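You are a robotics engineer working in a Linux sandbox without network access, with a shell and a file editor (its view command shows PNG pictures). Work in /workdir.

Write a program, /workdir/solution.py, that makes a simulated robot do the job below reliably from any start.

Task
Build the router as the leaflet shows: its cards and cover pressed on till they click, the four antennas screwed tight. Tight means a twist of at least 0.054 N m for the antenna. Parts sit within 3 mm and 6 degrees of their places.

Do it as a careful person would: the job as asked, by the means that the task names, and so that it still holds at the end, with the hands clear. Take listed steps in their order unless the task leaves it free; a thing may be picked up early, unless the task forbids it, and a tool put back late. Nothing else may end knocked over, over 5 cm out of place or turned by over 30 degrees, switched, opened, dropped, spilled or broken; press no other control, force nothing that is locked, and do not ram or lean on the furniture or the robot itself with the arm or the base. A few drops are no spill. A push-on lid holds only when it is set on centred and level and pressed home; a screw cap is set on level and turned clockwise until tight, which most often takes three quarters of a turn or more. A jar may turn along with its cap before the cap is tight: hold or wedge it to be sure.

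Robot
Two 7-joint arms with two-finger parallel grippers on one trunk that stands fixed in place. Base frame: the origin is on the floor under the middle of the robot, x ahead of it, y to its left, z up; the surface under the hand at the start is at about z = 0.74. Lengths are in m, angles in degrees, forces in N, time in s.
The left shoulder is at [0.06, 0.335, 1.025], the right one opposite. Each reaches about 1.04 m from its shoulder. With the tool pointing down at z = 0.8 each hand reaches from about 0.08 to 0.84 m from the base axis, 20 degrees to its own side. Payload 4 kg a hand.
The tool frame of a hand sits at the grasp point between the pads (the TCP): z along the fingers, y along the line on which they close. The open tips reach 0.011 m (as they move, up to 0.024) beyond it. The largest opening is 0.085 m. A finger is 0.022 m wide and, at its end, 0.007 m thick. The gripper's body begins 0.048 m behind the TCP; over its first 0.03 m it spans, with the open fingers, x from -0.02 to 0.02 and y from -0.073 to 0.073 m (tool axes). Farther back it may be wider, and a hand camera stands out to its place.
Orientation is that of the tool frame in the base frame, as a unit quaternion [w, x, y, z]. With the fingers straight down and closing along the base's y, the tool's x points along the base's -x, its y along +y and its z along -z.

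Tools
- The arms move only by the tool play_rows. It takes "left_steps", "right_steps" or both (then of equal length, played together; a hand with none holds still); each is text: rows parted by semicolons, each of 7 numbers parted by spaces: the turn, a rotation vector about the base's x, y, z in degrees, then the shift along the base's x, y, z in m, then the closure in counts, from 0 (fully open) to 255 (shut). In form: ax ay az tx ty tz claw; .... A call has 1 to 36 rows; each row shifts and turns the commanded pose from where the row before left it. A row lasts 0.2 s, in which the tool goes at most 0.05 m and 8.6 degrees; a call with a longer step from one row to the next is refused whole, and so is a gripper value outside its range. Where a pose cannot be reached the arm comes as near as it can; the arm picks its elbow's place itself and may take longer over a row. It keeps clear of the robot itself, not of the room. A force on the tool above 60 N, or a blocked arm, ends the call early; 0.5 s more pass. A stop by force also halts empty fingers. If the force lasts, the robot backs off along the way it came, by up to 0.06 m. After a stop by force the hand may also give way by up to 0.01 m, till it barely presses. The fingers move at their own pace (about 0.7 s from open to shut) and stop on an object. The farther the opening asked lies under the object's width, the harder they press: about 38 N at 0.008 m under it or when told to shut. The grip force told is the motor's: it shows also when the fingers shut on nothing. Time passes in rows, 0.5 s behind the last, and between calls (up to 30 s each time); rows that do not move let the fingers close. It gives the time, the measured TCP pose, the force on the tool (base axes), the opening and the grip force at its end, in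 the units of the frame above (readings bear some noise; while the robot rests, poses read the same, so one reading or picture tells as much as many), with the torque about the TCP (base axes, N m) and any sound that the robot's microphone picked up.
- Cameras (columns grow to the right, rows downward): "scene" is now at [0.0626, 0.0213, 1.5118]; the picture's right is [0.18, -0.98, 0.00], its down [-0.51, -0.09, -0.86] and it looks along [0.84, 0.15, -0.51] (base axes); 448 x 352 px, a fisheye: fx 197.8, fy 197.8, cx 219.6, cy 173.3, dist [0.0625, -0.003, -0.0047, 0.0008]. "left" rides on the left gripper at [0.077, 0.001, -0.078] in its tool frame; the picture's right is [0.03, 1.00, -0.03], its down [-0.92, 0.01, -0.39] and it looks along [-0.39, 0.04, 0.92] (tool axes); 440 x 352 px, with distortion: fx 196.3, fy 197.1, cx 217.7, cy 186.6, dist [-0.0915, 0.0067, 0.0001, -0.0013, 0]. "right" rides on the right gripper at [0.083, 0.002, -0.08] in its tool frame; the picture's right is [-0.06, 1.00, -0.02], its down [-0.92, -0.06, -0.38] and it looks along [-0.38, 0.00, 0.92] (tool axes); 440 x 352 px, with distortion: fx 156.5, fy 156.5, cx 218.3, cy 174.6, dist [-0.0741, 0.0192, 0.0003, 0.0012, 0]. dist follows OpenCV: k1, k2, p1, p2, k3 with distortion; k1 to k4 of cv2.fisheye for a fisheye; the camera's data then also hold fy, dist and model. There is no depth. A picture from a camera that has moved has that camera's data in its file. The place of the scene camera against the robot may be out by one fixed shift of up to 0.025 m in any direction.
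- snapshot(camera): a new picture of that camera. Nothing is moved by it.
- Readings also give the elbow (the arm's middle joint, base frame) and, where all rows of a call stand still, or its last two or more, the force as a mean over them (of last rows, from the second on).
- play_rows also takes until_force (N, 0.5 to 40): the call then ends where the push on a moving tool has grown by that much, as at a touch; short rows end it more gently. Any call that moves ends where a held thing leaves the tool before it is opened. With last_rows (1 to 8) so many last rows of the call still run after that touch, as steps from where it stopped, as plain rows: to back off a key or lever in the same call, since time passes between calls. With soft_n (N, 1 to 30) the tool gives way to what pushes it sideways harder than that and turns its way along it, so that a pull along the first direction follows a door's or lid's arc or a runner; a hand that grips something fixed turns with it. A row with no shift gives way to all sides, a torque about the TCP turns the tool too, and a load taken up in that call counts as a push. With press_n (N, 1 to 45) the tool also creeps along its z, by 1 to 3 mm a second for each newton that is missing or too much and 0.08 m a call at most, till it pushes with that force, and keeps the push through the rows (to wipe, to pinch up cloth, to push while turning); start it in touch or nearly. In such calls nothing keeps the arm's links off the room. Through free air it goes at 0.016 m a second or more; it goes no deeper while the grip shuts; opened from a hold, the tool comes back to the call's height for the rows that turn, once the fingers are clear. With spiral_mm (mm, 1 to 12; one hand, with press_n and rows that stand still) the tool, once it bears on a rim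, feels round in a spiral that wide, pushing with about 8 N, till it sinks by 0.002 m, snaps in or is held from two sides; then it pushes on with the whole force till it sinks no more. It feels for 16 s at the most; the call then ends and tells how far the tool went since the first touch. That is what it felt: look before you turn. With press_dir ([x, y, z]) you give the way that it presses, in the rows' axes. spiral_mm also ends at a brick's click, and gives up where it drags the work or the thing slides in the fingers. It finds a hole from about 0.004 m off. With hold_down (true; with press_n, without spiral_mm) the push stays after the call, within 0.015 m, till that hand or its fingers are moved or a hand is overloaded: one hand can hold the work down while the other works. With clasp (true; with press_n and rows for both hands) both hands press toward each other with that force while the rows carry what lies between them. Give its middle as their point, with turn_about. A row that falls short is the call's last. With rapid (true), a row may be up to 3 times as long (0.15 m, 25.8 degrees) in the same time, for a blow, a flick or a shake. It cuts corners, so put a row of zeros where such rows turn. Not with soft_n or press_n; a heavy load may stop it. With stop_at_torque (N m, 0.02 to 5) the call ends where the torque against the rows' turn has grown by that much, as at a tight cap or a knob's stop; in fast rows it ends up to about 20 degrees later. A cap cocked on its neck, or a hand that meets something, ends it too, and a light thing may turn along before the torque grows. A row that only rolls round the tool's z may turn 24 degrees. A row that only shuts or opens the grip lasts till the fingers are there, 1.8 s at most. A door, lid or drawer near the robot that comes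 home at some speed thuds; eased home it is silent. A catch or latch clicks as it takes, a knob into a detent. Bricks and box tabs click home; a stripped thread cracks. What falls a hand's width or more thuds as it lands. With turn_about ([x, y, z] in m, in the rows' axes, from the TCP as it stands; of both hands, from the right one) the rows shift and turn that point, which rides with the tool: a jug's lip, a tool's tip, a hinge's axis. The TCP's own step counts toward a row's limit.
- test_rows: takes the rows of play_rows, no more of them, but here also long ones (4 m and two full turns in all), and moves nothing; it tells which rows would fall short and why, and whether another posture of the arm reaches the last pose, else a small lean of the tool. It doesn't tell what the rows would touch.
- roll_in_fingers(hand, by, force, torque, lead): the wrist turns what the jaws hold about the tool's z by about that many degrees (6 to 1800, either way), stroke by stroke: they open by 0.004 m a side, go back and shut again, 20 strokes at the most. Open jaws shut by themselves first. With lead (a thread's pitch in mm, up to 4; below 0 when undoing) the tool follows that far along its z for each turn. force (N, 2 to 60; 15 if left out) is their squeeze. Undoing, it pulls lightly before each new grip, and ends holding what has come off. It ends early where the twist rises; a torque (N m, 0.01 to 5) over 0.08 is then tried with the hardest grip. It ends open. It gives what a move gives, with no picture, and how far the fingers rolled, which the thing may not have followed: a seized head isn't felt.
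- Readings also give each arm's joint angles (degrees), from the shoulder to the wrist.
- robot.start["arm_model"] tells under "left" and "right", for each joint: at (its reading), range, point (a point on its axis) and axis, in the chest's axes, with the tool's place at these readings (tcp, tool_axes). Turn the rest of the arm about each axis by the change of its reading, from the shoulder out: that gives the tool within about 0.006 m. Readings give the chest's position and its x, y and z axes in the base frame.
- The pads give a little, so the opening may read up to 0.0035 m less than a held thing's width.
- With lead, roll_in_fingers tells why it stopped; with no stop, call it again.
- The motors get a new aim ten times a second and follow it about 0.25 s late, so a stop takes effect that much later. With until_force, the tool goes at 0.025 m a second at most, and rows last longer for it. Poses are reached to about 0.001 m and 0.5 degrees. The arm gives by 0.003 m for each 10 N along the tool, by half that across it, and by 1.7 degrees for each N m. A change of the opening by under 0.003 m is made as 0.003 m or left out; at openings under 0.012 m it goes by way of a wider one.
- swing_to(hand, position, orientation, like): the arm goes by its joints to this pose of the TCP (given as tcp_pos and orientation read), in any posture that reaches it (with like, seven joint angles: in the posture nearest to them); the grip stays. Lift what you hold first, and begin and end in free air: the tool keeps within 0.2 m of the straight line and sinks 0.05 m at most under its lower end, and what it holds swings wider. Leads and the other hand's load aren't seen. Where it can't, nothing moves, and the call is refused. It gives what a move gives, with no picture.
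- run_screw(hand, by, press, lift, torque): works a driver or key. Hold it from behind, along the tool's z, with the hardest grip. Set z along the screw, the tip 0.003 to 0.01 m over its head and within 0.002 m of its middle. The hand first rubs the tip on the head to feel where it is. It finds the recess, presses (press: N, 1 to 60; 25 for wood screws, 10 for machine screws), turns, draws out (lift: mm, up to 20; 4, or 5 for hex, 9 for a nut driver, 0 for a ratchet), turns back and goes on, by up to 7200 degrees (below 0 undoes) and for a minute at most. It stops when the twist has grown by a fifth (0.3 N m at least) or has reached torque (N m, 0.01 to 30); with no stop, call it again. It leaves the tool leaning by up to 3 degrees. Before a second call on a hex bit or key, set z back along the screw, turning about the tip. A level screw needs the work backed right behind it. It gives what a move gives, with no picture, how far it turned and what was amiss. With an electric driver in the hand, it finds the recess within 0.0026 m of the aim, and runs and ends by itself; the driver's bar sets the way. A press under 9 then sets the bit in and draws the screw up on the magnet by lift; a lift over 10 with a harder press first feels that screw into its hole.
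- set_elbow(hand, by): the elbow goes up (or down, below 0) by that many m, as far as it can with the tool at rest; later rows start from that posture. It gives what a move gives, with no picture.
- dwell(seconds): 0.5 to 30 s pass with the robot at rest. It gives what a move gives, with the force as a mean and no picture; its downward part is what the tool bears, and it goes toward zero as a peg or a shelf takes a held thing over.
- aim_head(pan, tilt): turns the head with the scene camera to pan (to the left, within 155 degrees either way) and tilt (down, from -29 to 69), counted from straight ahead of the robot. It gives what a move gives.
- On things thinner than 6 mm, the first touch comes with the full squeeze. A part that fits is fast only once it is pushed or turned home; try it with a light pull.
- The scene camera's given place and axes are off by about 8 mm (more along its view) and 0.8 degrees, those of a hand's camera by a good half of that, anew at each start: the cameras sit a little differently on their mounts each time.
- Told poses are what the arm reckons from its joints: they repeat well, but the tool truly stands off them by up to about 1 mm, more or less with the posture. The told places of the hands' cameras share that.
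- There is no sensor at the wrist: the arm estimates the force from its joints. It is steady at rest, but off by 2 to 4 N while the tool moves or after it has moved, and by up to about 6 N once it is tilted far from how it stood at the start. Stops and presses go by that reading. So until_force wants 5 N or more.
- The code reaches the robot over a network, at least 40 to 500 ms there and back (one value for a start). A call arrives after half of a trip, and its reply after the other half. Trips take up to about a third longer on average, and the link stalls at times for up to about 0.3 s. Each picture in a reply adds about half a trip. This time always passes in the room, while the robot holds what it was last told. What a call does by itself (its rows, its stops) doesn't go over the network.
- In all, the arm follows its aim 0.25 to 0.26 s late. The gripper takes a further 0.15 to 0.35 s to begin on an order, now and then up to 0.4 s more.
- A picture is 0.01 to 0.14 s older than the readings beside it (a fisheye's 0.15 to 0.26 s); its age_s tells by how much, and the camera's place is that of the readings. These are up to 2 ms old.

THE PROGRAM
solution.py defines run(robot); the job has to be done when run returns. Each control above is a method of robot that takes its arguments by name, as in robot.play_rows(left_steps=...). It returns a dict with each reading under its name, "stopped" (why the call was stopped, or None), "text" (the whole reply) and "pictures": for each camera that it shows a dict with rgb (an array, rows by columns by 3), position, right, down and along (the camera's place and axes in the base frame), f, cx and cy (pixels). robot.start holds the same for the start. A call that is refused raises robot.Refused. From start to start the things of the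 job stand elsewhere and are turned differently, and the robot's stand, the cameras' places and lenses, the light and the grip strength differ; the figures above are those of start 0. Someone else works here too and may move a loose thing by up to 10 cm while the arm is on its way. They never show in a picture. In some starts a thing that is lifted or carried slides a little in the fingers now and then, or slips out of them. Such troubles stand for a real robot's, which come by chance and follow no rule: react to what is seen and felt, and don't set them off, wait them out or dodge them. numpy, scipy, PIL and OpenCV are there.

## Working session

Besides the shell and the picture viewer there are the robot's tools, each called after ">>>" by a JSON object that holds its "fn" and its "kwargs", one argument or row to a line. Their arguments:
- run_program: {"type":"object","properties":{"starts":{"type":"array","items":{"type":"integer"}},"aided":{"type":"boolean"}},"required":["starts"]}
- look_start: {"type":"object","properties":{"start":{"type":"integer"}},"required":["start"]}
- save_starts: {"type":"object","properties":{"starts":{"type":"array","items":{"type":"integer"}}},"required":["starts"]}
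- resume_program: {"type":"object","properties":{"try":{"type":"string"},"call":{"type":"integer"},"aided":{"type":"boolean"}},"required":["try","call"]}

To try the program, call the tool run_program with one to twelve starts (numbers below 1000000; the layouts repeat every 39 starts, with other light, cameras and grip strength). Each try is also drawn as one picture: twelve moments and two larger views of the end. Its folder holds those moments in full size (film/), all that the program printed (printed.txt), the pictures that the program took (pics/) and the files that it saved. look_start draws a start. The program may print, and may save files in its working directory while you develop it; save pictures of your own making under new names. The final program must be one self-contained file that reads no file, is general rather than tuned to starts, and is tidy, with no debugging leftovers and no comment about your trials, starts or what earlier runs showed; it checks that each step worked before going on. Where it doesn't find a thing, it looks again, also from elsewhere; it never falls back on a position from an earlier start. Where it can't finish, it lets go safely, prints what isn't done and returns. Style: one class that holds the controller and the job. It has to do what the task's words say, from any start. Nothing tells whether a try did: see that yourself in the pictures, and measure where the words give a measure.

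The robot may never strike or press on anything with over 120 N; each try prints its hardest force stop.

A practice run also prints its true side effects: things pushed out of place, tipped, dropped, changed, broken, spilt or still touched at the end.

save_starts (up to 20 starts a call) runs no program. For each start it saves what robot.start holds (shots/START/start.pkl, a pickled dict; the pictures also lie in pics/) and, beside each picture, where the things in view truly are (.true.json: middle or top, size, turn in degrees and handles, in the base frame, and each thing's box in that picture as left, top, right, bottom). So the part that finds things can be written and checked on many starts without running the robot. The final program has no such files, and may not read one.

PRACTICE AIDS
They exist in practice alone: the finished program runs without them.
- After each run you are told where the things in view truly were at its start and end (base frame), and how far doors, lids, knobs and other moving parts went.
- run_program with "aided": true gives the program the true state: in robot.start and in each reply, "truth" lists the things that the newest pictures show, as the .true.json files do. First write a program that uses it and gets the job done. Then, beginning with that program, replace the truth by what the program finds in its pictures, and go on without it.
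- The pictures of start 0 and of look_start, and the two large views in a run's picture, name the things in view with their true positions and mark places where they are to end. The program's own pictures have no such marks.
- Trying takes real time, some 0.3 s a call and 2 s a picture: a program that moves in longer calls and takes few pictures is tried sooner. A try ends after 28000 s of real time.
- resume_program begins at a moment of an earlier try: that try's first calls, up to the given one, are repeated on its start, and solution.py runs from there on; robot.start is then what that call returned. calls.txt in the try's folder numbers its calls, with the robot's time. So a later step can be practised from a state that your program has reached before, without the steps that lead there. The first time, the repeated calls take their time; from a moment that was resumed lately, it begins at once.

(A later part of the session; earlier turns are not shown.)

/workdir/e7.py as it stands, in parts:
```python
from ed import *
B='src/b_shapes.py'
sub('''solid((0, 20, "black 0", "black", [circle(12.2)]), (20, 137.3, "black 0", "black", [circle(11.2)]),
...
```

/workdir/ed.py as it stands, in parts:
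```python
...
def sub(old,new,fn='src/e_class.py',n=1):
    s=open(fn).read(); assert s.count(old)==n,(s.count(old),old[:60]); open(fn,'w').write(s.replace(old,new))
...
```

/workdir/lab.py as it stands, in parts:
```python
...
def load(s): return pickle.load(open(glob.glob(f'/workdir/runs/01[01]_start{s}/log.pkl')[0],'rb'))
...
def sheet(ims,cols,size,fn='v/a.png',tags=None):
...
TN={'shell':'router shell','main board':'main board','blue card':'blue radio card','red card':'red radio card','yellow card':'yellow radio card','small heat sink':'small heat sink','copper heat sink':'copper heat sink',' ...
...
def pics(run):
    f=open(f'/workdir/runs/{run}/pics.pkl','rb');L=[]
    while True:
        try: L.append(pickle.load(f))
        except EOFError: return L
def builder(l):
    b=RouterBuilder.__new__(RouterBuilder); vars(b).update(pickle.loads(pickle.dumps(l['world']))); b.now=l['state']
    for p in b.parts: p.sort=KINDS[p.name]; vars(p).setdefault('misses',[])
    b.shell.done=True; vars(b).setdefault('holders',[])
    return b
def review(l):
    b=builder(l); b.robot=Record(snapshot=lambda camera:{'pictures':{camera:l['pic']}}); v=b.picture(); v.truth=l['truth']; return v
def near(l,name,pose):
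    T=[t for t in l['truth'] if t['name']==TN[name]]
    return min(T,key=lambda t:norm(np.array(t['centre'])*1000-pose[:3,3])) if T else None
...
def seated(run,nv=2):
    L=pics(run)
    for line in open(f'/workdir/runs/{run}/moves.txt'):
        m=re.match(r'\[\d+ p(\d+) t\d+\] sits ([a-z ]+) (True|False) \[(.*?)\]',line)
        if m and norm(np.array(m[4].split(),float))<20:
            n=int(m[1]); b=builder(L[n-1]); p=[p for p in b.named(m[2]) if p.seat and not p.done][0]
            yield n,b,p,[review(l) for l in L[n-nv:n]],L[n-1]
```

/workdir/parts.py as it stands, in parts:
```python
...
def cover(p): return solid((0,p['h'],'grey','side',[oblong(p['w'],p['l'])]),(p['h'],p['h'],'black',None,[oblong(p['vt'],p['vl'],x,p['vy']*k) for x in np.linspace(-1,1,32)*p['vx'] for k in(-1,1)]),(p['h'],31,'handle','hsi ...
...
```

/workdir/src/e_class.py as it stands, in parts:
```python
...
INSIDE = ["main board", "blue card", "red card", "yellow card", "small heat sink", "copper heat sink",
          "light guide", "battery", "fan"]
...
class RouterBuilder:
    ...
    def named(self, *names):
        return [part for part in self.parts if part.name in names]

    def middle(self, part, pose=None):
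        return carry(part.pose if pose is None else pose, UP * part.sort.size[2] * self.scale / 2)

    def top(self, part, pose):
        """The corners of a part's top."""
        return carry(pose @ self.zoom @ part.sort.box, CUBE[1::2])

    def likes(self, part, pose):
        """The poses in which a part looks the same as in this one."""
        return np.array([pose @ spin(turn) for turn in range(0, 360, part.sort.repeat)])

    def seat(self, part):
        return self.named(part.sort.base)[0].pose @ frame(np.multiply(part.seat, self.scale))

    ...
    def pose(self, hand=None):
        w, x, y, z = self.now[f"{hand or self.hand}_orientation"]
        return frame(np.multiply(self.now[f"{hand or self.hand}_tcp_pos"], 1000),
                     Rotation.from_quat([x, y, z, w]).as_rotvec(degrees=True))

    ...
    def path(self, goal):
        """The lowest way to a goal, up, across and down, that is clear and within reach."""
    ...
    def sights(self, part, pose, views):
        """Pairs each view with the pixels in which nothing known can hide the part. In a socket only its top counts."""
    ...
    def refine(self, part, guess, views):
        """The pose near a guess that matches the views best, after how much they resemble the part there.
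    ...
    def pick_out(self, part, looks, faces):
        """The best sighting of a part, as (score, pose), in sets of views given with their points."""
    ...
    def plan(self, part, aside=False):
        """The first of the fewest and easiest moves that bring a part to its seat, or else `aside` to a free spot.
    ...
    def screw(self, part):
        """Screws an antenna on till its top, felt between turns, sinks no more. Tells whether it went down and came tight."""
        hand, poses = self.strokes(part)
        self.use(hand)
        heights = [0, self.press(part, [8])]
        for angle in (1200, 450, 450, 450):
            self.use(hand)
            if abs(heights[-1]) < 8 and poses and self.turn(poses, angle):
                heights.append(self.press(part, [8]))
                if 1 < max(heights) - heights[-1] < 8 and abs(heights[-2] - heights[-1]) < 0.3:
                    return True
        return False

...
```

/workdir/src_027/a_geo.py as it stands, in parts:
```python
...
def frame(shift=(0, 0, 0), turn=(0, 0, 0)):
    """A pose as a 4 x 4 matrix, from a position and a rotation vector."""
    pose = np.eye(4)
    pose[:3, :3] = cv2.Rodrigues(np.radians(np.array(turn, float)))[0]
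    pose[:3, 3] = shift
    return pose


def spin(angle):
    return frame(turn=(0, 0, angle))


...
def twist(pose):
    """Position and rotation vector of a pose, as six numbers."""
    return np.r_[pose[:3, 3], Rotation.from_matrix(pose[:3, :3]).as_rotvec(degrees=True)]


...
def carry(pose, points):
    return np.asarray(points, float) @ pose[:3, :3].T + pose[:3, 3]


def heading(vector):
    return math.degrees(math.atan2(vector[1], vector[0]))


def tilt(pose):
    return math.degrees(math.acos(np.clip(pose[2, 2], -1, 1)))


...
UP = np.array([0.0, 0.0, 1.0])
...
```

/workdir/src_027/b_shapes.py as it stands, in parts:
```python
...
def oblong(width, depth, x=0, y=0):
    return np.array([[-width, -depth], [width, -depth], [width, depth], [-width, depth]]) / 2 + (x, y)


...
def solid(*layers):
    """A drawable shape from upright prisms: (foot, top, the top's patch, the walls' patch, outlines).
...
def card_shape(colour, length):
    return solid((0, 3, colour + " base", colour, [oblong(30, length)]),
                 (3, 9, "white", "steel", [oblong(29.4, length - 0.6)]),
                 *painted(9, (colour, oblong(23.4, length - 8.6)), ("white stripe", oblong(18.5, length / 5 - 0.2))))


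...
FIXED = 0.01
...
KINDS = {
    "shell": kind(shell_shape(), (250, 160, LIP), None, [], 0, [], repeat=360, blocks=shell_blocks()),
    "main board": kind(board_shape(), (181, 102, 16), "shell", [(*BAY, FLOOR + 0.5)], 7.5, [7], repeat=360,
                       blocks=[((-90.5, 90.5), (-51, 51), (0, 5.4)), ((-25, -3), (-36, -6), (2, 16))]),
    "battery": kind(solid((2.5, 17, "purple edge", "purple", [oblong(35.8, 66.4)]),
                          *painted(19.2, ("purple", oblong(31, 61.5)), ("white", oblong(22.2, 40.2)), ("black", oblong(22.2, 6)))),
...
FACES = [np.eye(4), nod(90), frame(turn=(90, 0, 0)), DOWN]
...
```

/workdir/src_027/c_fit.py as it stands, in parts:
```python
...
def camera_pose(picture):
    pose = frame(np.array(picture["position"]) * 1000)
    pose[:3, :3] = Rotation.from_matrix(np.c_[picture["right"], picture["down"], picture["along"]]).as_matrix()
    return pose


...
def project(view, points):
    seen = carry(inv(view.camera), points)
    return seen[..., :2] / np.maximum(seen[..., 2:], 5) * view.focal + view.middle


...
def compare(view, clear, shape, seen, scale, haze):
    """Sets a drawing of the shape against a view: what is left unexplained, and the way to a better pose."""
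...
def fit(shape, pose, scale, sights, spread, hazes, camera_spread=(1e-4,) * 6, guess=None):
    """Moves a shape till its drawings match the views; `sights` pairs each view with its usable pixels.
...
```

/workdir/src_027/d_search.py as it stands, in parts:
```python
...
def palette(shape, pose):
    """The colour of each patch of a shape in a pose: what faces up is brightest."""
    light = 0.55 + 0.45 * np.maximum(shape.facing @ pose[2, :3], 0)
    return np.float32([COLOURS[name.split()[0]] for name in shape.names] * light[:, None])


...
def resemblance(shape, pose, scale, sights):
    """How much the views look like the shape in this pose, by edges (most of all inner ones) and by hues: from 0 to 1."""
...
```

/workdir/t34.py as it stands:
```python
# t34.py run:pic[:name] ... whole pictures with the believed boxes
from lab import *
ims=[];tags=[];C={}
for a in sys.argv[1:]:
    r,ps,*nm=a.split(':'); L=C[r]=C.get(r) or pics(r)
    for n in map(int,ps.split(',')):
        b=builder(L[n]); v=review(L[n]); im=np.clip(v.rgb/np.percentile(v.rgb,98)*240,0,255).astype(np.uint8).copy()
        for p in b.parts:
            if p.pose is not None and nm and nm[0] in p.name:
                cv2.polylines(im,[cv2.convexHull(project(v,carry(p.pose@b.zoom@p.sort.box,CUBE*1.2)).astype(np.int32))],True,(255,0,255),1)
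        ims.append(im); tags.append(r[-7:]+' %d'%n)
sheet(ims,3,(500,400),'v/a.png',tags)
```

>>> {"fn": "run_program", "kwargs": {
  "starts": [132,133,134,135,136,156,157,158],
  "aided": true
}}

```text
start 132: the program ran to its end; ended at 2808 s after 1259 calls; force stops 0; side effects: none; picture: runs/028_start132/film.png
truly, at the start (base frame, m): main board middle [0.516, -0.134, 0.764], turned 21.0 degrees; copper heat sink middle [0.705, -0.273, 0.758], turned 15.0 degrees; small heat sink middle [0.695, -0.085, 0.757], turned 31.0 degrees; small heat sink middle [0.559, -0.279, 0.757], turned 100.0 degrees; cooling fan middle [0.64, -0.245, 0.756], turned -129.0 degrees; backup battery middle [0.76, -0.261, 0.759], turned -50.0 degrees; light guide middle [0.744, -0.026, 0.759], turned -9.0 degrees; blue radio card middle [0.636, -0.039, 0.754], turned -37.0 degrees; red radio card middle [0.753, -0.172, 0.754], turned -33.0 degrees; yellow radio card middle [0.672, -0.163, 0.754], turned -134.0 degrees; router cover middle [0.501, 0.421, 0.765], turned -87.0 degrees; antenna middle [0.646, 0.514, 0.818], turned -35.0 degrees; antenna middle [0.645, 0.459, 0.818], turned 147.0 degrees; antenna middle [0.647, 0.391, 0.818], turned -45.0 degrees; antenna middle [0.671, 0.348, 0.818], turned -85.0 degrees; teal router board middle [0.596, 0.144, 0.753], turned -85.0 degrees
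truly, at the end (base frame, m): router cover middle [0.624, 0.147, 0.783], turned 96.0 degrees; antenna middle [0.694, 0.245, 0.836], turned -149.0 degrees; antenna middle [0.7, 0.185, 0.836], turned 30.0 degrees; antenna middle [0.706, 0.124, 0.836], turned -161.0 degrees; antenna middle [0.712, 0.063, 0.836], turned 160.0 degrees
The router is built.
wall 5013 sim 2808 pics 256

start 133: the program ran to its end; ended at 7080 s after 2055 calls; force stops 0; side effects: none; picture: runs/028_start133/film.png
truly, at the start (base frame, m): main board middle [0.471, -0.21, 0.753], turned -73.0 degrees; copper heat sink middle [0.708, -0.306, 0.747], turned -105.0 degrees; small heat sink middle [0.753, -0.264, 0.746], turned 140.0 degrees; small heat sink middle [0.631, -0.13, 0.746], turned -56.0 degrees; cooling fan middle [0.568, -0.294, 0.744], turned -104.0 degrees; backup battery middle [0.794, -0.37, 0.745], turned -137.0 degrees; light guide middle [0.741, -0.204, 0.748], turned 65.0 degrees; blue radio card middle [0.62, -0.205, 0.743], turned 78.0 degrees; red radio card middle [0.478, -0.424, 0.735], turned 37.0 degrees; yellow radio card middle [0.62, -0.364, 0.743], turned -161.0 degrees; router cover middle [0.508, 0.305, 0.753], turned -89.0 degrees; antenna middle [0.641, 0.384, 0.805], turned -115.0 degrees; antenna middle [0.681, 0.331, 0.805], turned 18.0 degrees; antenna middle [0.648, 0.306, 0.805], turned 110.0 degrees; antenna middle [0.67, 0.228, 0.805], turned -87.0 degrees; teal router board middle [0.591, 0.033, 0.741], turned -87.0 degrees
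truly, at the end (base frame, m): blue radio card middle [0.619, -0.186, 0.743], turned -91.0 degrees; router cover middle [0.618, 0.034, 0.771], turned -87.0 degrees; antenna middle [0.689, 0.126, 0.823], turned 64.0 degrees; antenna middle [0.693, 0.067, 0.823], turned -178.0 degrees; antenna middle [0.696, 0.009, 0.823], turned -86.0 degrees; antenna middle [0.699, -0.05, 0.823], turned 94.0 degrees
blue card FAILED into its place")
RuntimeError: the blue card won't go into its place
blue card FAILED me} can't be made out")
RuntimeError: the blue card can't be made out
The router is built.
wall 10881 sim 7080 pics 650

start 134: the program ran to its end; ended at 2440 s after 986 calls; force stops 0; side effects: none; picture: runs/028_start134/film.png
truly, at the start (base frame, m): main board middle [0.483, -0.388, 0.75], turned 49.0 degrees; copper heat sink middle [0.787, -0.3, 0.744], turned 24.0 degrees; small heat sink middle [0.609, -0.22, 0.746], turned 103.0 degrees; small heat sink middle [0.5, -0.186, 0.746], turned 10.0 degrees; cooling fan middle [0.619, -0.401, 0.744], turned 57.0 degrees; backup battery middle [0.682, -0.282, 0.747], turned -34.0 degrees; light guide middle [0.727, -0.367, 0.748], turned 7.0 degrees; blue radio card middle [0.58, -0.285, 0.743], turned -175.0 degrees; red radio card middle [0.753, -0.423, 0.743], turned 42.0 degrees; yellow radio card middle [0.664, -0.433, 0.743], turned -28.0 degrees; router cover middle [0.596, 0.262, 0.753], turned -98.0 degrees; antenna middle [0.748, 0.333, 0.806], turned 41.0 degrees; antenna middle [0.774, 0.269, 0.806], turned 12.0 degrees; antenna middle [0.75, 0.242, 0.806], turned 24.0 degrees; antenna middle [0.747, 0.158, 0.806], turned -96.0 degrees; teal router board middle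 [0.635, -0.025, 0.741], turned -96.0 degrees
truly, at the end (base frame, m): router cover middle [0.663, -0.028, 0.771], turned 84.0 degrees; antenna middle [0.75, 0.053, 0.824], turned -166.0 degrees; antenna middle [0.743, -0.007, 0.824], turned 165.0 degrees; antenna middle [0.737, -0.067, 0.824], turned 179.0 degrees; antenna middle [0.73, -0.127, 0.824], turned 57.0 degrees
The router is built.
wall 4051 sim 2440 pics 182

start 135: the program ran to its end; ended at 2348 s after 1146 calls; force stops 0; side effects: none; picture: runs/028_start135/film.png
truly, at the start (base frame, m): main board middle [0.506, -0.211, 0.754], turned 100.0 degrees; copper heat sink middle [0.706, -0.222, 0.749], turned -164.0 degrees; small heat sink middle [0.776, -0.26, 0.748], turned 43.0 degrees; small heat sink middle [0.765, -0.449, 0.748], turned -156.0 degrees; cooling fan middle [0.618, -0.3, 0.746], turned -122.0 degrees; backup battery middle [0.811, -0.366, 0.747], turned -4.0 degrees; light guide middle [0.719, -0.419, 0.75], turned -47.0 degrees; blue radio card middle [0.765, -0.376, 0.745], turned -105.0 degrees; red radio card middle [0.612, -0.375, 0.745], turned 135.0 degrees; yellow radio card middle [0.641, -0.412, 0.745], turned 137.0 degrees; router cover middle [0.616, 0.262, 0.756], turned -97.0 degrees; antenna middle [0.784, 0.315, 0.81], turned 112.0 degrees; antenna middle [0.757, 0.28, 0.81], turned -131.0 degrees; antenna middle [0.749, 0.227, 0.81], turned 149.0 degrees; antenna middle [0.772, 0.158, 0.81], turned -95.0 degrees; teal router board middle [0.66, -0.031, 0.743], turned -95.0 degrees
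truly, at the end (base frame, m): router cover middle [0.689, -0.033, 0.774], turned -95.0 degrees; antenna middle [0.777, 0.052, 0.828], turned -95.0 degrees; antenna middle [0.772, -0.009, 0.828], turned 22.0 degrees; antenna middle [0.766, -0.071, 0.828], turned -58.0 degrees; antenna middle [0.761, -0.133, 0.828], turned 58.0 degrees
The router is built.
wall 3840 sim 2348 pics 202

start 136: the program ran to its end; ended at 2546 s after 1047 calls; force stops 0; side effects: none; picture: runs/028_start136/film.png
truly, at the start (base frame, m): main board middle [0.497, -0.22, 0.769], turned 41.0 degrees; copper heat sink middle [0.617, -0.254, 0.763], turned 46.0 degrees; small heat sink middle [0.753, -0.321, 0.761], turned -152.0 degrees; small heat sink middle [0.584, -0.103, 0.761], turned 56.0 degrees; cooling fan middle [0.595, -0.304, 0.76], turned 80.0 degrees; backup battery middle [0.641, -0.105, 0.763], turned -2.0 degrees; light guide middle [0.719, -0.109, 0.764], turned 111.0 degrees; blue radio card middle [0.667, -0.199, 0.758], turned 128.0 degrees; red radio card middle [0.727, -0.237, 0.758], turned 16.0 degrees; yellow radio card middle [0.572, -0.361, 0.758], turned -144.0 degrees; router cover middle [0.523, 0.359, 0.769], turned -90.0 degrees; antenna middle [0.681, 0.43, 0.823], turned -120.0 degrees; antenna middle [0.69, 0.381, 0.823], turned -107.0 degrees; antenna middle [0.699, 0.309, 0.823], turned -154.0 degrees; antenna middle [0.689, 0.274, 0.823], turned -88.0 degrees; teal router board middle [0.6, 0.074, 0.757], turned -88.0 degrees
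truly, at the end (base frame, m): router cover middle [0.629, 0.076, 0.787], turned 92.0 degrees; antenna middle [0.706, 0.17, 0.841], turned 101.0 degrees; antenna middle [0.708, 0.109, 0.841], turned 129.0 degrees; antenna middle [0.709, 0.048, 0.841], turned 66.0 degrees; antenna middle [0.711, -0.014, 0.841], turned 118.0 degrees
The router is built.
wall 4075 sim 2546 pics 203

start 156: the program ran to its end; ended at 1969 s after 1034 calls; force stops 0; side effects: none; picture: runs/028_start156/film.png
truly, at the start (base frame, m): main board middle [0.517, -0.246, 0.76], turned -96.0 degrees; copper heat sink middle [0.763, -0.149, 0.755], turned 64.0 degrees; small heat sink middle [0.669, -0.172, 0.754], turned -71.0 degrees; small heat sink middle [0.619, -0.167, 0.754], turned -113.0 degrees; cooling fan middle [0.624, -0.293, 0.753], turned 164.0 degrees; backup battery middle [0.569, -0.395, 0.748], turned -179.0 degrees; light guide middle [0.819, -0.201, 0.749], turned -74.0 degrees; blue radio card middle [0.784, -0.302, 0.751], turned 2.0 degrees; red radio card middle [0.806, -0.372, 0.744], turned -63.0 degrees; yellow radio card middle [0.714, -0.32, 0.751], turned 145.0 degrees; router cover middle [0.602, 0.322, 0.761], turned -95.0 degrees; antenna middle [0.759, 0.402, 0.812], turned -69.0 degrees; antenna middle [0.739, 0.36, 0.812], turned 148.0 degrees; antenna middle [0.759, 0.273, 0.812], turned -144.0 degrees; antenna middle [0.75, 0.23, 0.812], turned -93.0 degrees
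truly, at the end (base frame, m): router cover middle [0.68, 0.049, 0.778], turned 87.0 degrees; antenna middle [0.759, 0.131, 0.829], turned 120.0 degrees; antenna middle [0.756, 0.074, 0.829], turned -24.0 degrees; antenna middle [0.753, 0.016, 0.829], turned 43.0 degrees; antenna middle [0.749, -0.041, 0.829], turned 80.0 degrees
The router is built.
wall 3522 sim 1969 pics 183

start 157: the program ran to its end; ended at 2197 s after 994 calls; force stops 0; side effects: none; picture: runs/028_start157/film.png
truly, at the start (base frame, m): main board middle [0.42, -0.159, 0.767], turned -91.0 degrees; copper heat sink middle [0.632, -0.158, 0.765], turned 168.0 degrees; small heat sink middle [0.546, -0.274, 0.764], turned 12.0 degrees; small heat sink middle [0.484, -0.333, 0.764], turned 128.0 degrees; cooling fan middle [0.729, -0.296, 0.762], turned -4.0 degrees; backup battery middle [0.631, -0.315, 0.766], turned -132.0 degrees; light guide middle [0.711, -0.206, 0.766], turned 56.0 degrees; blue radio card middle [0.553, -0.166, 0.761], turned -131.0 degrees; red radio card middle [0.422, -0.321, 0.761], turned 125.0 degrees; yellow radio card middle [0.575, -0.337, 0.761], turned -99.0 degrees; router cover middle [0.49, 0.328, 0.772], turned -90.0 degrees; antenna middle [0.635, 0.414, 0.825], turned -68.0 degrees; antenna middle [0.625, 0.357, 0.825], turned -47.0 degrees; antenna middle [0.636, 0.29, 0.825], turned 46.0 degrees; antenna middle [0.656, 0.243, 0.825], turned -88.0 degrees; router shell middle [0.608, 0.044, 0.769], turned -88.0 degrees
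truly, at the end (base frame, m): router cover middle [0.597, 0.045, 0.789], turned -88.0 degrees; antenna middle [0.673, 0.139, 0.844], turned 154.0 degrees; antenna middle [0.675, 0.078, 0.844], turned 173.0 degrees; antenna middle [0.677, 0.016, 0.844], turned -94.0 degrees; antenna middle [0.679, -0.045, 0.844], turned 147.0 degrees
The router is built.
wall 3874 sim 2197 pics 205

start 158: the program ran to its end; ended at 2026 s after 902 calls; force stops 0; side effects: none; picture: runs/028_start158/film.png
truly, at the start (base frame, m): main board middle [0.51, -0.354, 0.759], turned -92.0 degrees; copper heat sink middle [0.694, -0.248, 0.753], turned 54.0 degrees; small heat sink middle [0.445, -0.218, 0.751], turned -103.0 degrees; small heat sink middle [0.736, -0.433, 0.751], turned 91.0 degrees; cooling fan middle [0.586, -0.439, 0.75], turned -28.0 degrees; backup battery middle [0.647, -0.462, 0.753], turned -120.0 degrees; light guide middle [0.761, -0.28, 0.746], turned 94.0 degrees; blue radio card middle [0.507, -0.487, 0.745], turned 167.0 degrees; red radio card middle [0.591, -0.213, 0.748], turned 162.0 degrees; yellow radio card middle [0.744, -0.487, 0.746], turned -140.0 degrees; router cover middle [0.537, 0.234, 0.759], turned -94.0 degrees; antenna middle [0.67, 0.321, 0.812], turned -21.0 degrees; antenna middle [0.674, 0.26, 0.812], turned -137.0 degrees; antenna middle [0.681, 0.174, 0.812], turned 114.0 degrees; antenna middle [0.693, 0.14, 0.812], turned -92.0 degrees; teal router board middle [0.594, -0.049, 0.747], turned -92.0 degrees
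truly, at the end (base frame, m): router cover middle [0.621, -0.049, 0.777], turned -92.0 degrees; antenna middle [0.702, 0.038, 0.829], turned -110.0 degrees; antenna middle [0.7, -0.022, 0.829], turned 135.0 degrees; antenna middle [0.698, -0.082, 0.829], turned 38.0 degrees; antenna middle [0.695, -0.142, 0.829], turned 178.0 degrees
The router is built.
wall 3457 sim 2026 pics 178
```

```bash
cd /workdir && cp -r src src_028; python sm.py runs/028_start* 2>&1 | cut -c1-300 | grep -v "^ ante@[0-9]* L ok $" | tr '\n' ' ' | sed 's/# /\n/g'; echo; for d in runs/028_start*; do grep "press antenna\|screw antenna" $d/moves.txt | awk '{printf "%s ", ($4=="screw")?"|":$8}'; echo; done; grep -v "refine\|pick_out\|line_up\|feel\|swing\|check_base\|play_" runs/028_start133/moves.txt | awk '/install blue/,/FAILED/' | cut -c1-150 | head -32
```

```text
028_start132  blue@95 L DROP?? L ok snap22   red@152 R DROP? R ok snap38   smal@250 R NO(1.0 0.5 3.4/2.9) R NO(0.6 -0.1 3.4/0.5) R ok   smal@336 R DROP? R ok   copp@390 R DROP?? R notake? R notake? R NO(-0.3 0.5 3.1/0.9) L ok   ligh@505 R DROP? R ok   batt@563 R DROP? R SLIP? R ok   fan@641 R DROP? R SLIP NO(-0.7 -3.2 2.3/4.9) R NO(2.6 -0.8 2.4/10.7) R NO(1.3 -1.0 1.9/8.7) R SLIP NO(-5.7 -0.5 0.0/0.0) R ok  
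028_start133  blue@100 R DROP?9 NO(-0.2 1.0 1.9/170.6) noplan? NO(-0.7 -0.4 7.9/153.2) Lrest notake?66 Lrest notake? Lrest notake??? Lrest notake? Lrest notake??? Lrest notake? Lrest notake? Lrest notake FAILED   red@380 R DROP R ok snap30   yell@435 R DROP? R ok snap22   smal@489 R DROP? Rrest Rrest R ok   smal@584 R DROP? Lrest L ok   copp@654 R DROP? R ok   ligh@708 R DROP? Rrest Rrest R ok   batt@799 R DROP? R ok   fan@864 R DROP? R ok   blue@920?185 Lrest notake? Lrest notake?242 FAILED  
028_start134  yell@165 R DROP? R ok snap38   smal@223 R DROP? R ok   smal@274 R DROP? R ok   batt@391 R DROP? R ok   fan@444? R DROP? R ok  
028_start135  main@66 R NO(-0.5 2.9 4.7/4.6) R ok   blue@121 R DROP? R ok snap30   red@184 R DROP?? R ok snap22   yell@240 R DROP?? R ok snap22   smal@299 R DROP R ok   smal@343 R DROP R ok   copp@385 R DROP? R ok   ligh@438 R DROP R ok   batt@492 R DROP? R ok  
028_start136  blue@96 R DROP R ok snap30   red@149 R DROP?? R notake? Rrest L ok snap30   yell@246 R DROP R notake? R ok snap30   ligh@396? Rrest DROP Rrest Rrest R ok   batt@486 R DROP R ok   fan@536 R DROP? R ok  
028_start156  blue@94 Rrest L ok snap30   red@150 Rrest L ok snap38   yell@205 R DROP? R ok snap30   copp@324 R DROP? R ok   ligh@376 R DROP R ok   batt@432 R DROP R ok  
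028_start157  blue@97 L notake? L ok snap22   yell@190 R SLIP? R ok snap30   smal@292 R DROP?? R ok   ligh@376 R DROP? Rrest Rrest R ok   batt@477 R DROP? R ok   fan@537 R DROP? R ok  
028_start158  blue@95 R DROP? R ok snap38   yell@186 R DROP? R ok snap30   smal@262 R DROP? R ok   batt@380 R DROP? R ok  
0.75 -2.75 -2.65 | 0.58 -2.42 -2.62 | 0.23 -2.97 -2.77 | 0.34 -2.76 -2.76 | 
1.20 -2.10 -2.20 | 0.67 -2.53 -2.73 | 0.80 -2.40 -2.60 | 0.44 -2.76 -2.86 | 
1.04 -2.46 -2.26 | 1.11 -2.49 -2.29 | 0.87 -2.33 -2.33 | 1.26 -2.34 -2.44 | 
2.07 -0.13 -0.63 -0.43 | 1.78 -0.72 -0.82 | 0.47 -2.03 -2.03 | 0.44 -1.86 -1.86 | 
0.65 -2.55 -2.75 | 1.06 -2.34 -2.44 | 0.94 -2.36 -2.46 | 0.54 -2.66 -2.76 | 
1.36 -1.74 -1.94 | 0.65 -2.55 -2.65 | 0.52 -2.58 -2.58 | 0.66 -2.34 -2.44 | 
1.30 -2.20 -2.00 | 1.17 -2.13 -2.03 | 1.09 -2.31 -2.41 | 0.97 -2.13 -2.33 | 
0.27 -2.83 -2.93 | 0.31 -2.59 -2.69 | 0.08 -2.92 -2.72 | 0.10 -2.90 -3.00 | 
[100 p38 t223] === install blue card wall 436
[106 p41 t232] sits blue card False [324.67 -40.67 -11.8 ] 0.0 -15.3
[106 p41 t232] plan blue card right cost 1.4 w 29 open 45 lean 10 -> right cost 2.1 w 29 open 38 lean 10  True
[114 p42 t250] straddle 0.3 err [-0.2 -0.5 -1.1] yaw -0.3 tilt 0.0/0
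[116 p42 t253] take blue card True 28.5 [ 17.  45.   3.  89.   4.  37. -30.]
[120 p42 t258] DROP 2 14
[120 p42 t258] lower False
[153 p58 t382] sits blue card False [-0.23  1.02  1.89] 170.6 -3.0
[153 p58 t382] plan blue card
[159 p61 t391] sits blue card False [-0.73 -0.37  7.94] 153.2 5.0
[159 p61 t391] plan blue card left cost 23.7 w 40 open 45 lean -18 -> left cost 14.5 w 40 open 57 lean 60 cramped False
[169 p62 t432] straddle 2.1 err [ 26.7 308.4   9.2] yaw 9.4 tilt 155.3/180
[172 p62 t436] take blue card False 44.8 [ 16.  44.   1.  97. -24.  20. -84.]
[283 p113 t978] sits blue card False [-237.97 -211.36    2.57] 90.0 66.9
[283 p113 t978] plan blue card left cost 2.8 w 9 open 25 lean 0 -> left cost 2.4 w 9 open 25 lean 0  False
[288 p114 t1011] straddle -0.6 err [-202.3  532.5    8.9] yaw 7.5 tilt 90.0/180
[291 p114 t1015] take blue card False 25.0 [ 19.  32.  30. 123. -30.  32. 119.]
[297 p117 t1026] sits blue card False [-211.85 -211.38    2.57] 90.0 70.7
[297 p117 t1026] plan blue card left cost 2.8 w 9 open 25 lean 0 -> left cost 2.4 w 9 open 25 lean 0  False
[301 p118 t1058] straddle 0.2 err [-201.6  509.9    8.9] yaw 7.3 tilt 90.0/180
[304 p118 t1062] take blue card False 25.0 [ 34.  36.  47. 124. -44.  38. 133.]
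[322 p127 t1125] sits blue card False [-263.54 -212.26    2.57] 90.0 74.0
[322 p127 t1125] plan blue card left cost 2.9 w 9 open 25 lean 0 -> left cost 2.4 w 9 open 25 lean 0  False
[327 p128 t1157] straddle -0.6 err [-204.8  559.9    8.9] yaw -13.4 tilt 90.0/180
[330 p128 t1161] take blue card False 25.0 [ 30.  39.  54. 124. -49.  42. 144.]
[336 p131 t1171] sits blue card False [-266.93 -211.71    2.57] 90.0 73.4
[336 p131 t1171] plan blue card left cost 3.0 w 40 open 57 lean 0 -> left cost 3.5 w 40 open 57 lean 0  False
[338 p132 t1197] take blue card False 57.0 [ 39.  50.  74. 124. -61.  58.  68.]
[356 p141 t1269] sits blue card False [-159.77 -211.5     2.57] 90.0 71.4
[356 p141 t1269] plan blue card left cost 2.7 w 9 open 25 lean 0 -> left cost 2.4 w 9 open 25 lean 0  False
[361 p142 t1304] straddle 0.6 err [-198.3  453.6    8.9] yaw 7.2 tilt 90.0/180
[364 p142 t1307] take blue card False 25.0 [ 45.  39.  51. 122. -47.  41. 124.]
```

```bash
cd /workdir; awk '/DROP 2 14/,/p62 /' runs/028_start133/moves.txt | grep "refine\|pick_out" | awk '$4=="pick_out" || $7>0.36' | cut -c1-130 | uniq | head -24; python t34.py 028_start133:42,45,56:blue
```

```text
[126 p45 t266] pick_out blue card 0.30
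[130 p47 t290] pick_out blue card 0.19
[130 p47 t290] refine blue card 0.53 2 [558. -29. 769.] err [-55.5 156.5  25.1] yaw 16.1 tilt 107.7/180
[130 p47 t290] pick_out blue card 0.53
[136 p50 t312] pick_out blue card 0.32
[140 p52 t334] pick_out blue card 0.25
[140 p52 t334] refine blue card 0.50 2 [642. 118. 758.] err [ 24.2 302.9  10.7] yaw 4.7 tilt 180.0/180
[140 p52 t334] refine blue card 0.45 2 [549.  60. 778.] err [-64.6 245.5  35.3] yaw 6.3 tilt 91.9/180
[140 p52 t334] refine blue card 0.52 2 [549.  68. 763.] err [-65.2 253.7  20.2] yaw 8.3 tilt 92.3/180
[140 p52 t334] pick_out blue card 0.52
[147 p55 t358] refine blue card 0.42 3 [640. 120. 758.] err [ 22.3 304.6  10.7] yaw 4.2 tilt 180.0/180
[147 p55 t358] pick_out blue card 0.42
[153 p58 t382] refine blue card 0.59 3 [644. 122. 751.] err [ 26.9 306.4   4. ] yaw 2.0 tilt 170.6/180
[159 p61 t391] pick_out blue card 0.36
```

View /workdir/v/a.png

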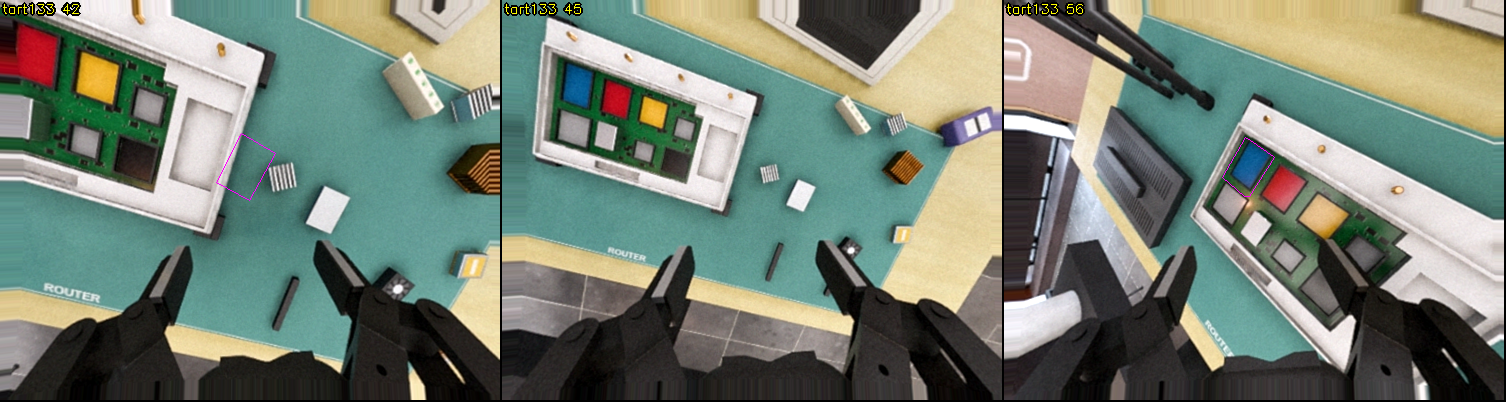

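```bash
cd /workdir && cat > t57.py <<'E'
# fallen small parts in all runs: real crop and drawing
from lab import *
if not os.path.exists('fallen.pkl'):
    D={}
    for run in sorted(glob.glob('runs/0[12]*_start*')):
        run=run[5:]
        if run<'014' or not os.path.exists(f'runs/{run}/pics.pkl'): continue
        for n,l in enumerate(pics(run)):
            for nm in INSIDE[1:]:
                for t in l['truth']:
                    if t['name']==TN[nm] and t.get('tilt',0) in (89,90,91,179,180):
                        c=np.array(t['centre'])*1000; cam=camera_pose(l['pic']); q=carry(inv(cam),c)
                        if q[2]>60 and abs(q[0]/q[2])<0.8 and -0.7<q[1]/q[2]<0.15: D.setdefault((nm,round(t['tilt']/90),run),[]).append((norm(q),n,l,t))
    D={k:sorted(v,key=lambda x:x[0])[:8] for k,v in D.items()}; pickle.dump(D,open('fallen.pkl','wb'))
D=pickle.load(open('fallen.pkl','rb')); ims=[];tags=[]; cnt={}
for k,v in sorted(D.items(),key=lambda kv:(kv[0][:2],kv[1][0][0])):
    cnt[k[:2]]=cnt.get(k[:2],0)+1
    if cnt[k[:2]]>1: continue
    t=v[0][3]; v=[x for x in v if norm(np.subtract(x[3]['centre'],t['centre']))<0.002][:3]
    try: b=builder(v[0][2]); V=[review(x[2]) for x in v]
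    except Exception as e: cnt[k[:2]]-=1; continue
    S=[(w,w.clear) for w in V]; so=KINDS[k[0]]; C=[]
    for f in (FACES[3:] if k[1]==2 else FACES[1:3]):
        for a in range(0,360,30):
            P=frame(np.array(t['centre'])*1000)@spin(a)@f@frame(-UP*so.size[2]*b.scale/2); P=fit(so.shape,P,b.scale,S[:2],(1,1,1,*(np.abs(P[2,:3]).round()*15+0.1)),(2,1,.5)).pose; C.append((resemblance(so.shape,P,b.scale,S),P))
    s,P=max(C,key=lambda c:c[0])
    for w in (V+V)[:2]:
        m=compare(w,w.clear,so.shape,inv(w.camera)@P,b.scale,0.2); cover=1-m.drawn.share[0]
        dr=np.tensordot(m.drawn.share,palette(so.shape,P)[m.drawn.patches],(0,0))+(1-cover[...,None])*m.shades[0]/w.white
        ims.append(np.hstack([m.rgb/w.white,dr])*220); tags.append('%s %d %s %.2f'%(k[0][:6],k[1]*90,k[2].replace('_start','/'),s))
print(cnt); sheet(ims,4,(300,140),'v/a.png',tags)
E
time python t57.py
```

```text
{('blue card', 2): 1, ('fan', 2): 1, ('light guide', 1): 8, ('light guide', 2): 1, ('small heat sink', 1): 3, ('small heat sink', 2): 1}
real	1m8.989s
user	0m46.188s
sys	0m3.812s
```

View /workdir/v/a.png

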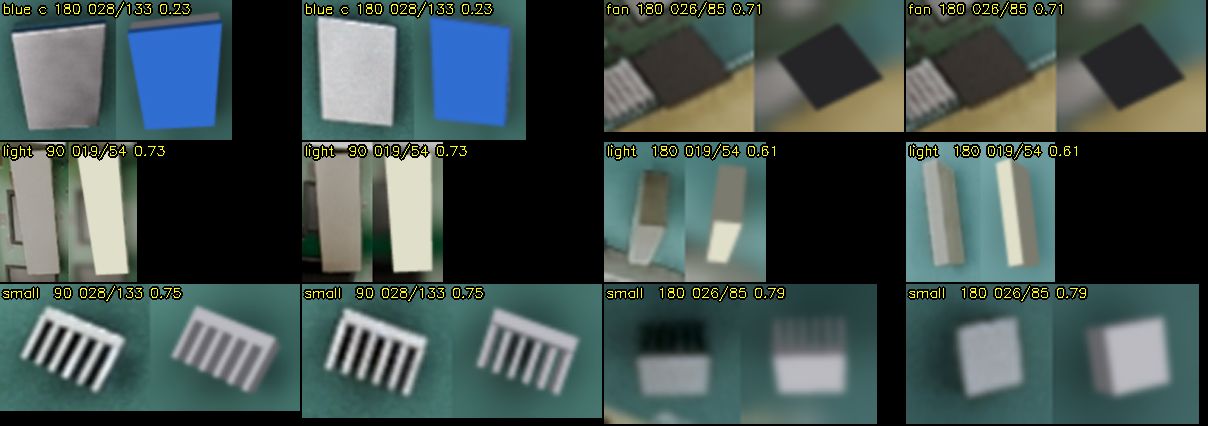

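```bash
cd /workdir && python - <<'E'
from ed import *
sub("""    return solid((0, 3, colour + " base", colour, [oblong(30, length)]),
                 (3, 9, "white", "steel", [oblong(29.4, length - 0.6)]),""","""    can = [oblong(29.4, length - 0.6)]
    return solid((0, 0.1, None, "steel", can), (0.1, 3, colour + " base", colour, [oblong(30, length)]),
                 (3, 9, "white", "steel", can),""",'src/b_shapes.py')
sub("abs(heights[-2] - heights[-1]) < 0.3:","abs(heights[-2] - heights[-1]) < 0.35:")
E
python - <<'E'
from lab import *
f=open('runs/028_start133/pics.pkl','rb'); L=[pickle.load(f) for _ in range(62)]
for n,nv in ((45,3),(47,2),(52,2),(58,3)):
    b=builder(L[n-1]); p=b.named('blue card')[0]; p.ghosts=[]; V=[review(l) for l in L[n-nv:n]]
    pt=b.middle(p) if p.pose is not None else builder(L[44 if n==47 else 49]).named('blue card')[0].pose[:3,3]
    s,P=b.pick_out(p,[(pt,V)],4); print(n,'%.2f'%s,b.middle(p,P),tilt(P))
    if n==45:
        p.pose=P
        for k in range(3):
            r=b.plan(p); print('  plan',r.cost,*(('%.1f %.1f w%.0f lean %.0f -> %.0f tilt %.0f'%(r.first.cost,r.last.cost,r.first.grip.width,180-tilt(r.first.pose@r.first.grip.tool),180-tilt(r.last.pose@r.first.grip.tool),tilt(r.last.pose)),) if r.cost<1e9 else ())); p.pose=r.last.pose
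E
grep -v "refine\|pick_out\|line_up\|swing" runs/028_start132/moves.txt | awk '/install small/,/install copp/' | cut -c1-170 | head -34
```

```text
45 0.93 [ 618.98 -184.85  741.86] 179.99905796997555
  plan 51.72177241883915 10.0 13.3 w29 lean 30 -> 60 tilt 90
  plan 23.454635592723417 14.6 3.9 w29 lean 70 -> 20 tilt 0
  plan 7.86553810376654 1.1 1.8 w29 lean 0 -> 0 tilt 0
47 0.97 [ 618.96 -184.63  741.86] 179.9995414885756
52 0.95 [ 618.85 -185.1   741.86] 179.99900892250258
58 0.38 [684.65 103.98 757.4 ] 167.09437641265157
[250 p76 t515] === install small heat sink wall 924
[256 p79 t522] sits small heat sink False [190.86  23.02 -12.25] 0.0 -65.4
[256 p79 t522] plan small heat sink right cost 1.4 w 22 open 38 lean 10 -> right cost 1.0 w 22 open 38 lean 10  True
[262 p80 t534]     play_ r {'until_force': 6}  {} F [1.2, 1.5, 0.5] M [-0.01, 0.19, 0.29] [695.2 -83.8 781. ] w 0.0389 0.1
[262 p80 t534] feel [-0.    0.01  0.05 -0.08 -0.02 -0.11]
[262 p80 t534] straddle 0.1 err [ 1.3 -0.6 -1.4] yaw -0.8 tilt 0.0/0
[264 p80 t537] take small heat sink True 21.5 [ 43.  71.  61.  47. -48.  79. -65.]
[266 p81 t541] check_base [-0.36 -0.93 -0.01] err [-0.3  0.1 -0.7] yaw 0.5 tilt 0.0/0
[271 p81 t551]     play_ r {'until_force': 6}  {} F [-0.5, -1.3, 5.0] M [0.0, -0.02, 0.14] [652.1 102.9 793. ] w 0.0215 47.1
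[271 p81 t551] feel [-0.07  0.79 -0.46  0.22 -0.02  0.02]
[271 p81 t551] lower True
[279 p84 t560] check_base [-0.16  0.07  0.06] err [-0.3 -0.7 -0.7] yaw 0.6 tilt 0.0/0
[279 p84 t560] sits small heat sink False [1.01 0.47 3.36] 2.9 -0.1
[279 p84 t560] plan small heat sink right cost 1.0 w 22 open 38 lean 10 -> right cost 1.0 w 22 open 38 lean 10  True
[286 p85 t573]     play_ r {'until_force': 6}  {} F [0.3, -1.5, 1.0] M [0.29, 0.08, 0.02] [652.6 103.2 797.5] w 0.0385 0.1
[286 p85 t573] feel [ 0.01 -1.15 -0.28  0.19  0.05  0.05]
[286 p85 t573] straddle -0.4 err [ 1.8 -2.2  3.5] yaw -0.8 tilt 6.3/0
[288 p85 t575] take small heat sink True 21.8 [ 51.  74.  58.  28. -46.  84. -22.]
[290 p86 t576] check_base [ 0.16 -0.98 -0.04] err [-1.2  0.  -0.7] yaw 0.5 tilt 0.0/0
[294 p86 t584]     play_ r {'until_force': 6} stopped in row 7 (right hand): the force on the tool changed by as much as was asked; the  {} F [0.9, -0.9, 0.3] M [0.02, 0.
[294 p86 t584] feel [ 0.11  0.1   5.6  -0.26 -0.04  0.2 ]
[295 p86 t597]     play_ r {'press_n': 8, 'spiral_mm': 3, 'press_dir': [0, 0, -1]} stopped in row 3 (right hand): it sank and bears again, or is held from two sides; the 
[295 p86 t597] lower False
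[297 p87 t599] check_base [-0.49  0.35 -0.32] err [-1.9 -1.5 -0.7] yaw 0.2 tilt 0.0/0
[300 p87 t606]     play_ r {'until_force': 6} stopped in row 6 (right hand): the force on the tool changed by as much as was asked; the  {} F [0.7, 0.6, 1.5] M [0.02, 0.0
[300 p87 t606] feel [ 0.09  0.2   6.   -0.21  0.08 -0.05]
[301 p87 t617]     play_ r {'press_n': 8, 'spiral_mm': 3, 'press_dir': [0, 0, -1]} stopped in row 3 (right hand): it sank and bears again, or is held from two sides; the 
[301 p87 t617] lower False
[303 p88 t619] check_base [ 0.2  -0.86  0.19] err [-0.8  0.3 -0.7] yaw 0.4 tilt 0.0/0
[305 p88 t623]     play_ r {'until_force': 6} stopped in row 8 (right hand): the force on the tool changed by as much as was asked; the  {} F [-0.2, -0.2, 2.5] M [0.01, 0
[306 p88 t625]     play_ r {'until_force': 6} stopped in row 7 (right hand): the force on the tool changed by as much as was asked; the  {} F [0.0, -0.3, 1.8] M [0.02, 0.
[306 p88 t625] feel [ 0.5   0.11  2.9   0.02 -0.02 -0.22]
[307 p88 t642]     play_ r {'press_n': 8, 'spiral_mm': 3, 'press_dir': [0, 0, -1]}  {'the right tool went since the first touch': [0.0007, 0.0003, -0.0001]} F [4.1, 4.7, 
[307 p88 t642] lower False
```

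```bash
cd /workdir && cat > t58.py <<'E'
# seated parts: cache the views
from lab import *
D=[]
for run in sorted(glob.glob('runs/02[3678]_start*')):
    run=run[5:]
    for n,b,p,V,l in seated(run,3):
        t=near(l,p.name,p.pose)
        if t and p.name in('small heat sink','copper heat sink','fan','light guide') and norm(b.middle(p)-np.array(t['centre'])*1000)<12 and tilt(p.pose)<30 and run!='026_start85':
            for v in V: v.rgb=v.rgb.astype(np.float16)
            D.append((run,n,b,p,V,t))
pickle.dump(D,open('seated.pkl','wb')); print(len(D))
E
time python t58.py; cat > t59.py <<'E'
from lab import *
from multiprocessing import Pool
import collections
D=pickle.load(open('seated.pkl','rb'))
def one(i):
    run,n,b,p,V,t=D[i]; R=[]; V=[Record(**{**vars(v),'rgb':np.float32(v.rgb)}) for v in V]; soft=[v.softness for v in V]
    for q in b.parts: q.sort=KINDS[q.name]
    for S in eval(sys.argv[1]):
        for v,s in zip(V,S): v.softness=s
        sc,P=b.refine(p,p.pose,V); E=inv(b.seat(p))@P
        R+=[sc,np.sort(b.top(p,E)[:,2])[2:].mean()-p.sort.size[2]*b.scale,tilt(E)]
    return [t['centre'][2]*1000-b.middle(p,b.seat(p))[2],t['tilt'],np.mean(soft)]+R
with Pool(2) as P: R=np.array(P.map(one,range(len(D))))
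for nm in ('small heat sink','copper heat sink','fan','light guide'):
    I=np.array([d[3].name==nm for d in D]); ok=I&(R[:,1]<2)&(R[:,0]<2.4)
    print(nm,ok.sum(),*['| score %s proud %s tilt %s'%(np.percentile(R[ok,k],(0,10,50)),np.percentile(R[ok,k+1],(90,97,100)).round(1),np.percentile(R[ok,k+2],(97,100)).round(1)) for k in range(3,R.shape[1],3)])
    for i in np.flatnonzero(I&(~ok|(R[:,4::3].max(1)>1.9))): print('    ',D[i][0],D[i][1],'seated' if ok[i] else 'NOT',R[i].round(1))
E
time python t59.py "[[0.6]*3,soft]"
```

```text
228
small heat sink 89 | score [0.52 0.68 0.79] proud [0.3 2.9 3.9] tilt [2.2 2.4] | score [0.66 0.73 0.79] proud [1.7 2.2 3.9] tilt [2.4 3.3]
     026_start119 78 seated [1.  0.  0.8 0.7 3.3 2.2 0.7 1.6 1. ]
     026_start119 83 seated [1.  0.  0.7 0.7 2.4 1.7 0.7 1.8 2.3]
     026_start89 423 seated [0.4 0.  1.  0.5 1.6 2.2 0.7 2.2 3.3]
     027_start124 78 NOT [1.5 9.  0.6 0.8 2.7 8.6 0.8 2.7 8.6]
     027_start85 70 seated [0.6 0.  1.  0.6 2.4 2.4 0.7 2.1 3.2]
     027_start85 88 NOT [1.6 8.  1.1 0.5 3.2 7.4 0.7 3.3 7.9]
     028_start132 84 seated [1.2 0.  0.8 0.7 3.4 1.1 0.7 3.9 2.7]
     028_start132 91 seated [1.2 0.  0.8 0.8 3.9 1.5 0.8 3.4 0.5]
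     028_start132 96 seated [1.2 0.  0.8 0.8 1.9 2.2 0.8 2.  2. ]
     028_start132 111 seated [1.2 0.  0.8 0.8 2.7 1.9 0.8 2.3 1.5]
copper heat sink 47 | score [0.57 0.77 0.92] proud [0.7 3.  3.6] tilt [2.5 3.9] | score [0.79 0.84 0.91] proud [1.8 3.1 3.4] tilt [3.2 3.8]
     023_start55 93 seated [0.7 0.  0.6 0.9 3.  3.9 0.9 2.9 3.6]
     023_start55 98 seated [0.7 0.  0.6 0.9 3.  2.2 0.9 3.2 2.5]
     023_start55 103 seated [0.7 0.  0.6 0.9 2.4 2.6 0.9 2.4 2.6]
     028_start132 136 seated [0.7 0.  0.7 0.7 3.6 1.5 0.8 3.4 0.9]
fan 45 | score [0.58 0.63 0.71] proud [1.8 3.6 4.8] tilt [8.1 9.7] | score [0.58 0.63 0.71] proud [1.6 3.4 4.9] tilt [ 7.5 10.7]
     026_start88 110 seated [0.6 0.  0.6 0.7 1.9 5.3 0.7 1.9 5.4]
     027_start85 125 seated [1.  0.  1.1 0.7 2.8 7.2 0.8 1.6 4.2]
     028_start132 188 NOT [2.7 6.  0.8 0.8 3.6 4.9 0.8 3.5 5. ]
     028_start132 195 seated [ 0.6  0.   0.8  0.7  4.8  9.7  0.8  4.9 10.7]
     028_start132 202 seated [0.6 0.  0.8 0.8 4.  8.5 0.8 4.  8.5]
     028_start132 207 NOT [2.6 7.  0.8 0.1 0.  0.  0.7 0.  0. ]
     028_start158 135 seated [1.4 0.  0.6 0.7 2.  4.2 0.7 2.2 4.8]
light guide 43 | score [0.67 0.76 0.83] proud [0.  1.3 2.4] tilt [0.6 1.7] | score [0.72 0.79 0.84] proud [0.  1.9 2.4] tilt [1.2 1.8]
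     023_start47 98 seated [2.  0.  0.6 0.8 2.4 1.7 0.8 2.4 1.8]
     028_start132 153 seated [1.2 0.  0.7 0.9 1.8 0.8 0.9 2.  0.9]
real	1m14.668s
user	1m10.732s
sys	0m3.454s

real	0m42.602s
user	1m19.243s
sys	0m1.430s
```

```bash
cd /workdir && cat > t60.py <<'E'
from lab import *
D=pickle.load(open('seated.pkl','rb')); ims=[];tags=[]
for run,n,b,p,V,t in D:
    if (run[9:],n) in (('132',84),('132',136),('132',195),('55',93)):
        for v in V: v.rgb=np.float32(v.rgb)
        for q in b.parts: q.sort=KINDS[q.name]
        base=b.named('main board')[0]; S=b.sights(base,base.pose,V)
        f=fit(base.sort.shape,base.pose,b.scale,S,(3,3,5,FIXED,FIXED,1),(1.1,.5))
        print(run,n,p.name,b.hand,'board',twist(inv(base.pose)@f.pose)[:3],[(carry(inv(b.seat(p)),v.camera[:3,3])).round().tolist() for v in V])
        sc,P=b.refine(p,p.pose,V); Q=min(b.likes(p,b.seat(p)),key=lambda L:norm(L-P)) 
        if abs(math.remainder(heading((inv(Q)@P)[:,0]),180))>45: Q=Q@spin(90)
        for v,cl in b.sights(p,P,V):
            c=project(v,b.middle(p,Q)); r=int(p.sort.size[0]*0.95*v.focal/norm(v.camera[:3,3]-Q[:3,3]))+4; lo=(c-r).astype(int); K=10
            im=cv2.resize((v.rgb/v.white*230)[lo[1]:lo[1]+2*r,lo[0]:lo[0]+2*r],None,fx=K,fy=K,interpolation=cv2.INTER_CUBIC); im=np.ascontiguousarray(255*(np.clip(im,0,255)/255)**0.7).astype(np.uint8)
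            for X,col in ((Q,(0,255,0)),(P,(255,0,255))): cv2.polylines(im,[cv2.convexHull(((project(v,b.top(p,X))-lo+0.5)*K).astype(np.int32))],True,col,2)
            ims.append(im); tags.append('%s %d'%(run[9:],n))
sheet(ims,6,(220,220),'v/a.png',tags)
E
python t60.py
```

```text
023_start55 93 copper heat sink right board [ 0.08  0.45 -0.35] [[6.0, 2.0, 167.0], [93.0, 32.0, 158.0], [-41.0, -67.0, 146.0]]
028_start132 84 small heat sink right board [-0.21  0.07 -0.16] [[3.0, -4.0, 163.0], [92.0, 17.0, 156.0], [-64.0, -80.0, 175.0]]
028_start132 136 copper heat sink right board [-2.38  0.77  0.83] [[-0.0, -2.0, 178.0], [89.0, 37.0, 168.0], [-44.0, -76.0, 154.0]]
028_start132 195 fan right board [ 0.67 -0.54  1.18] [[7.0, -4.0, 170.0], [99.0, 19.0, 161.0], [-47.0, -70.0, 147.0]]
```

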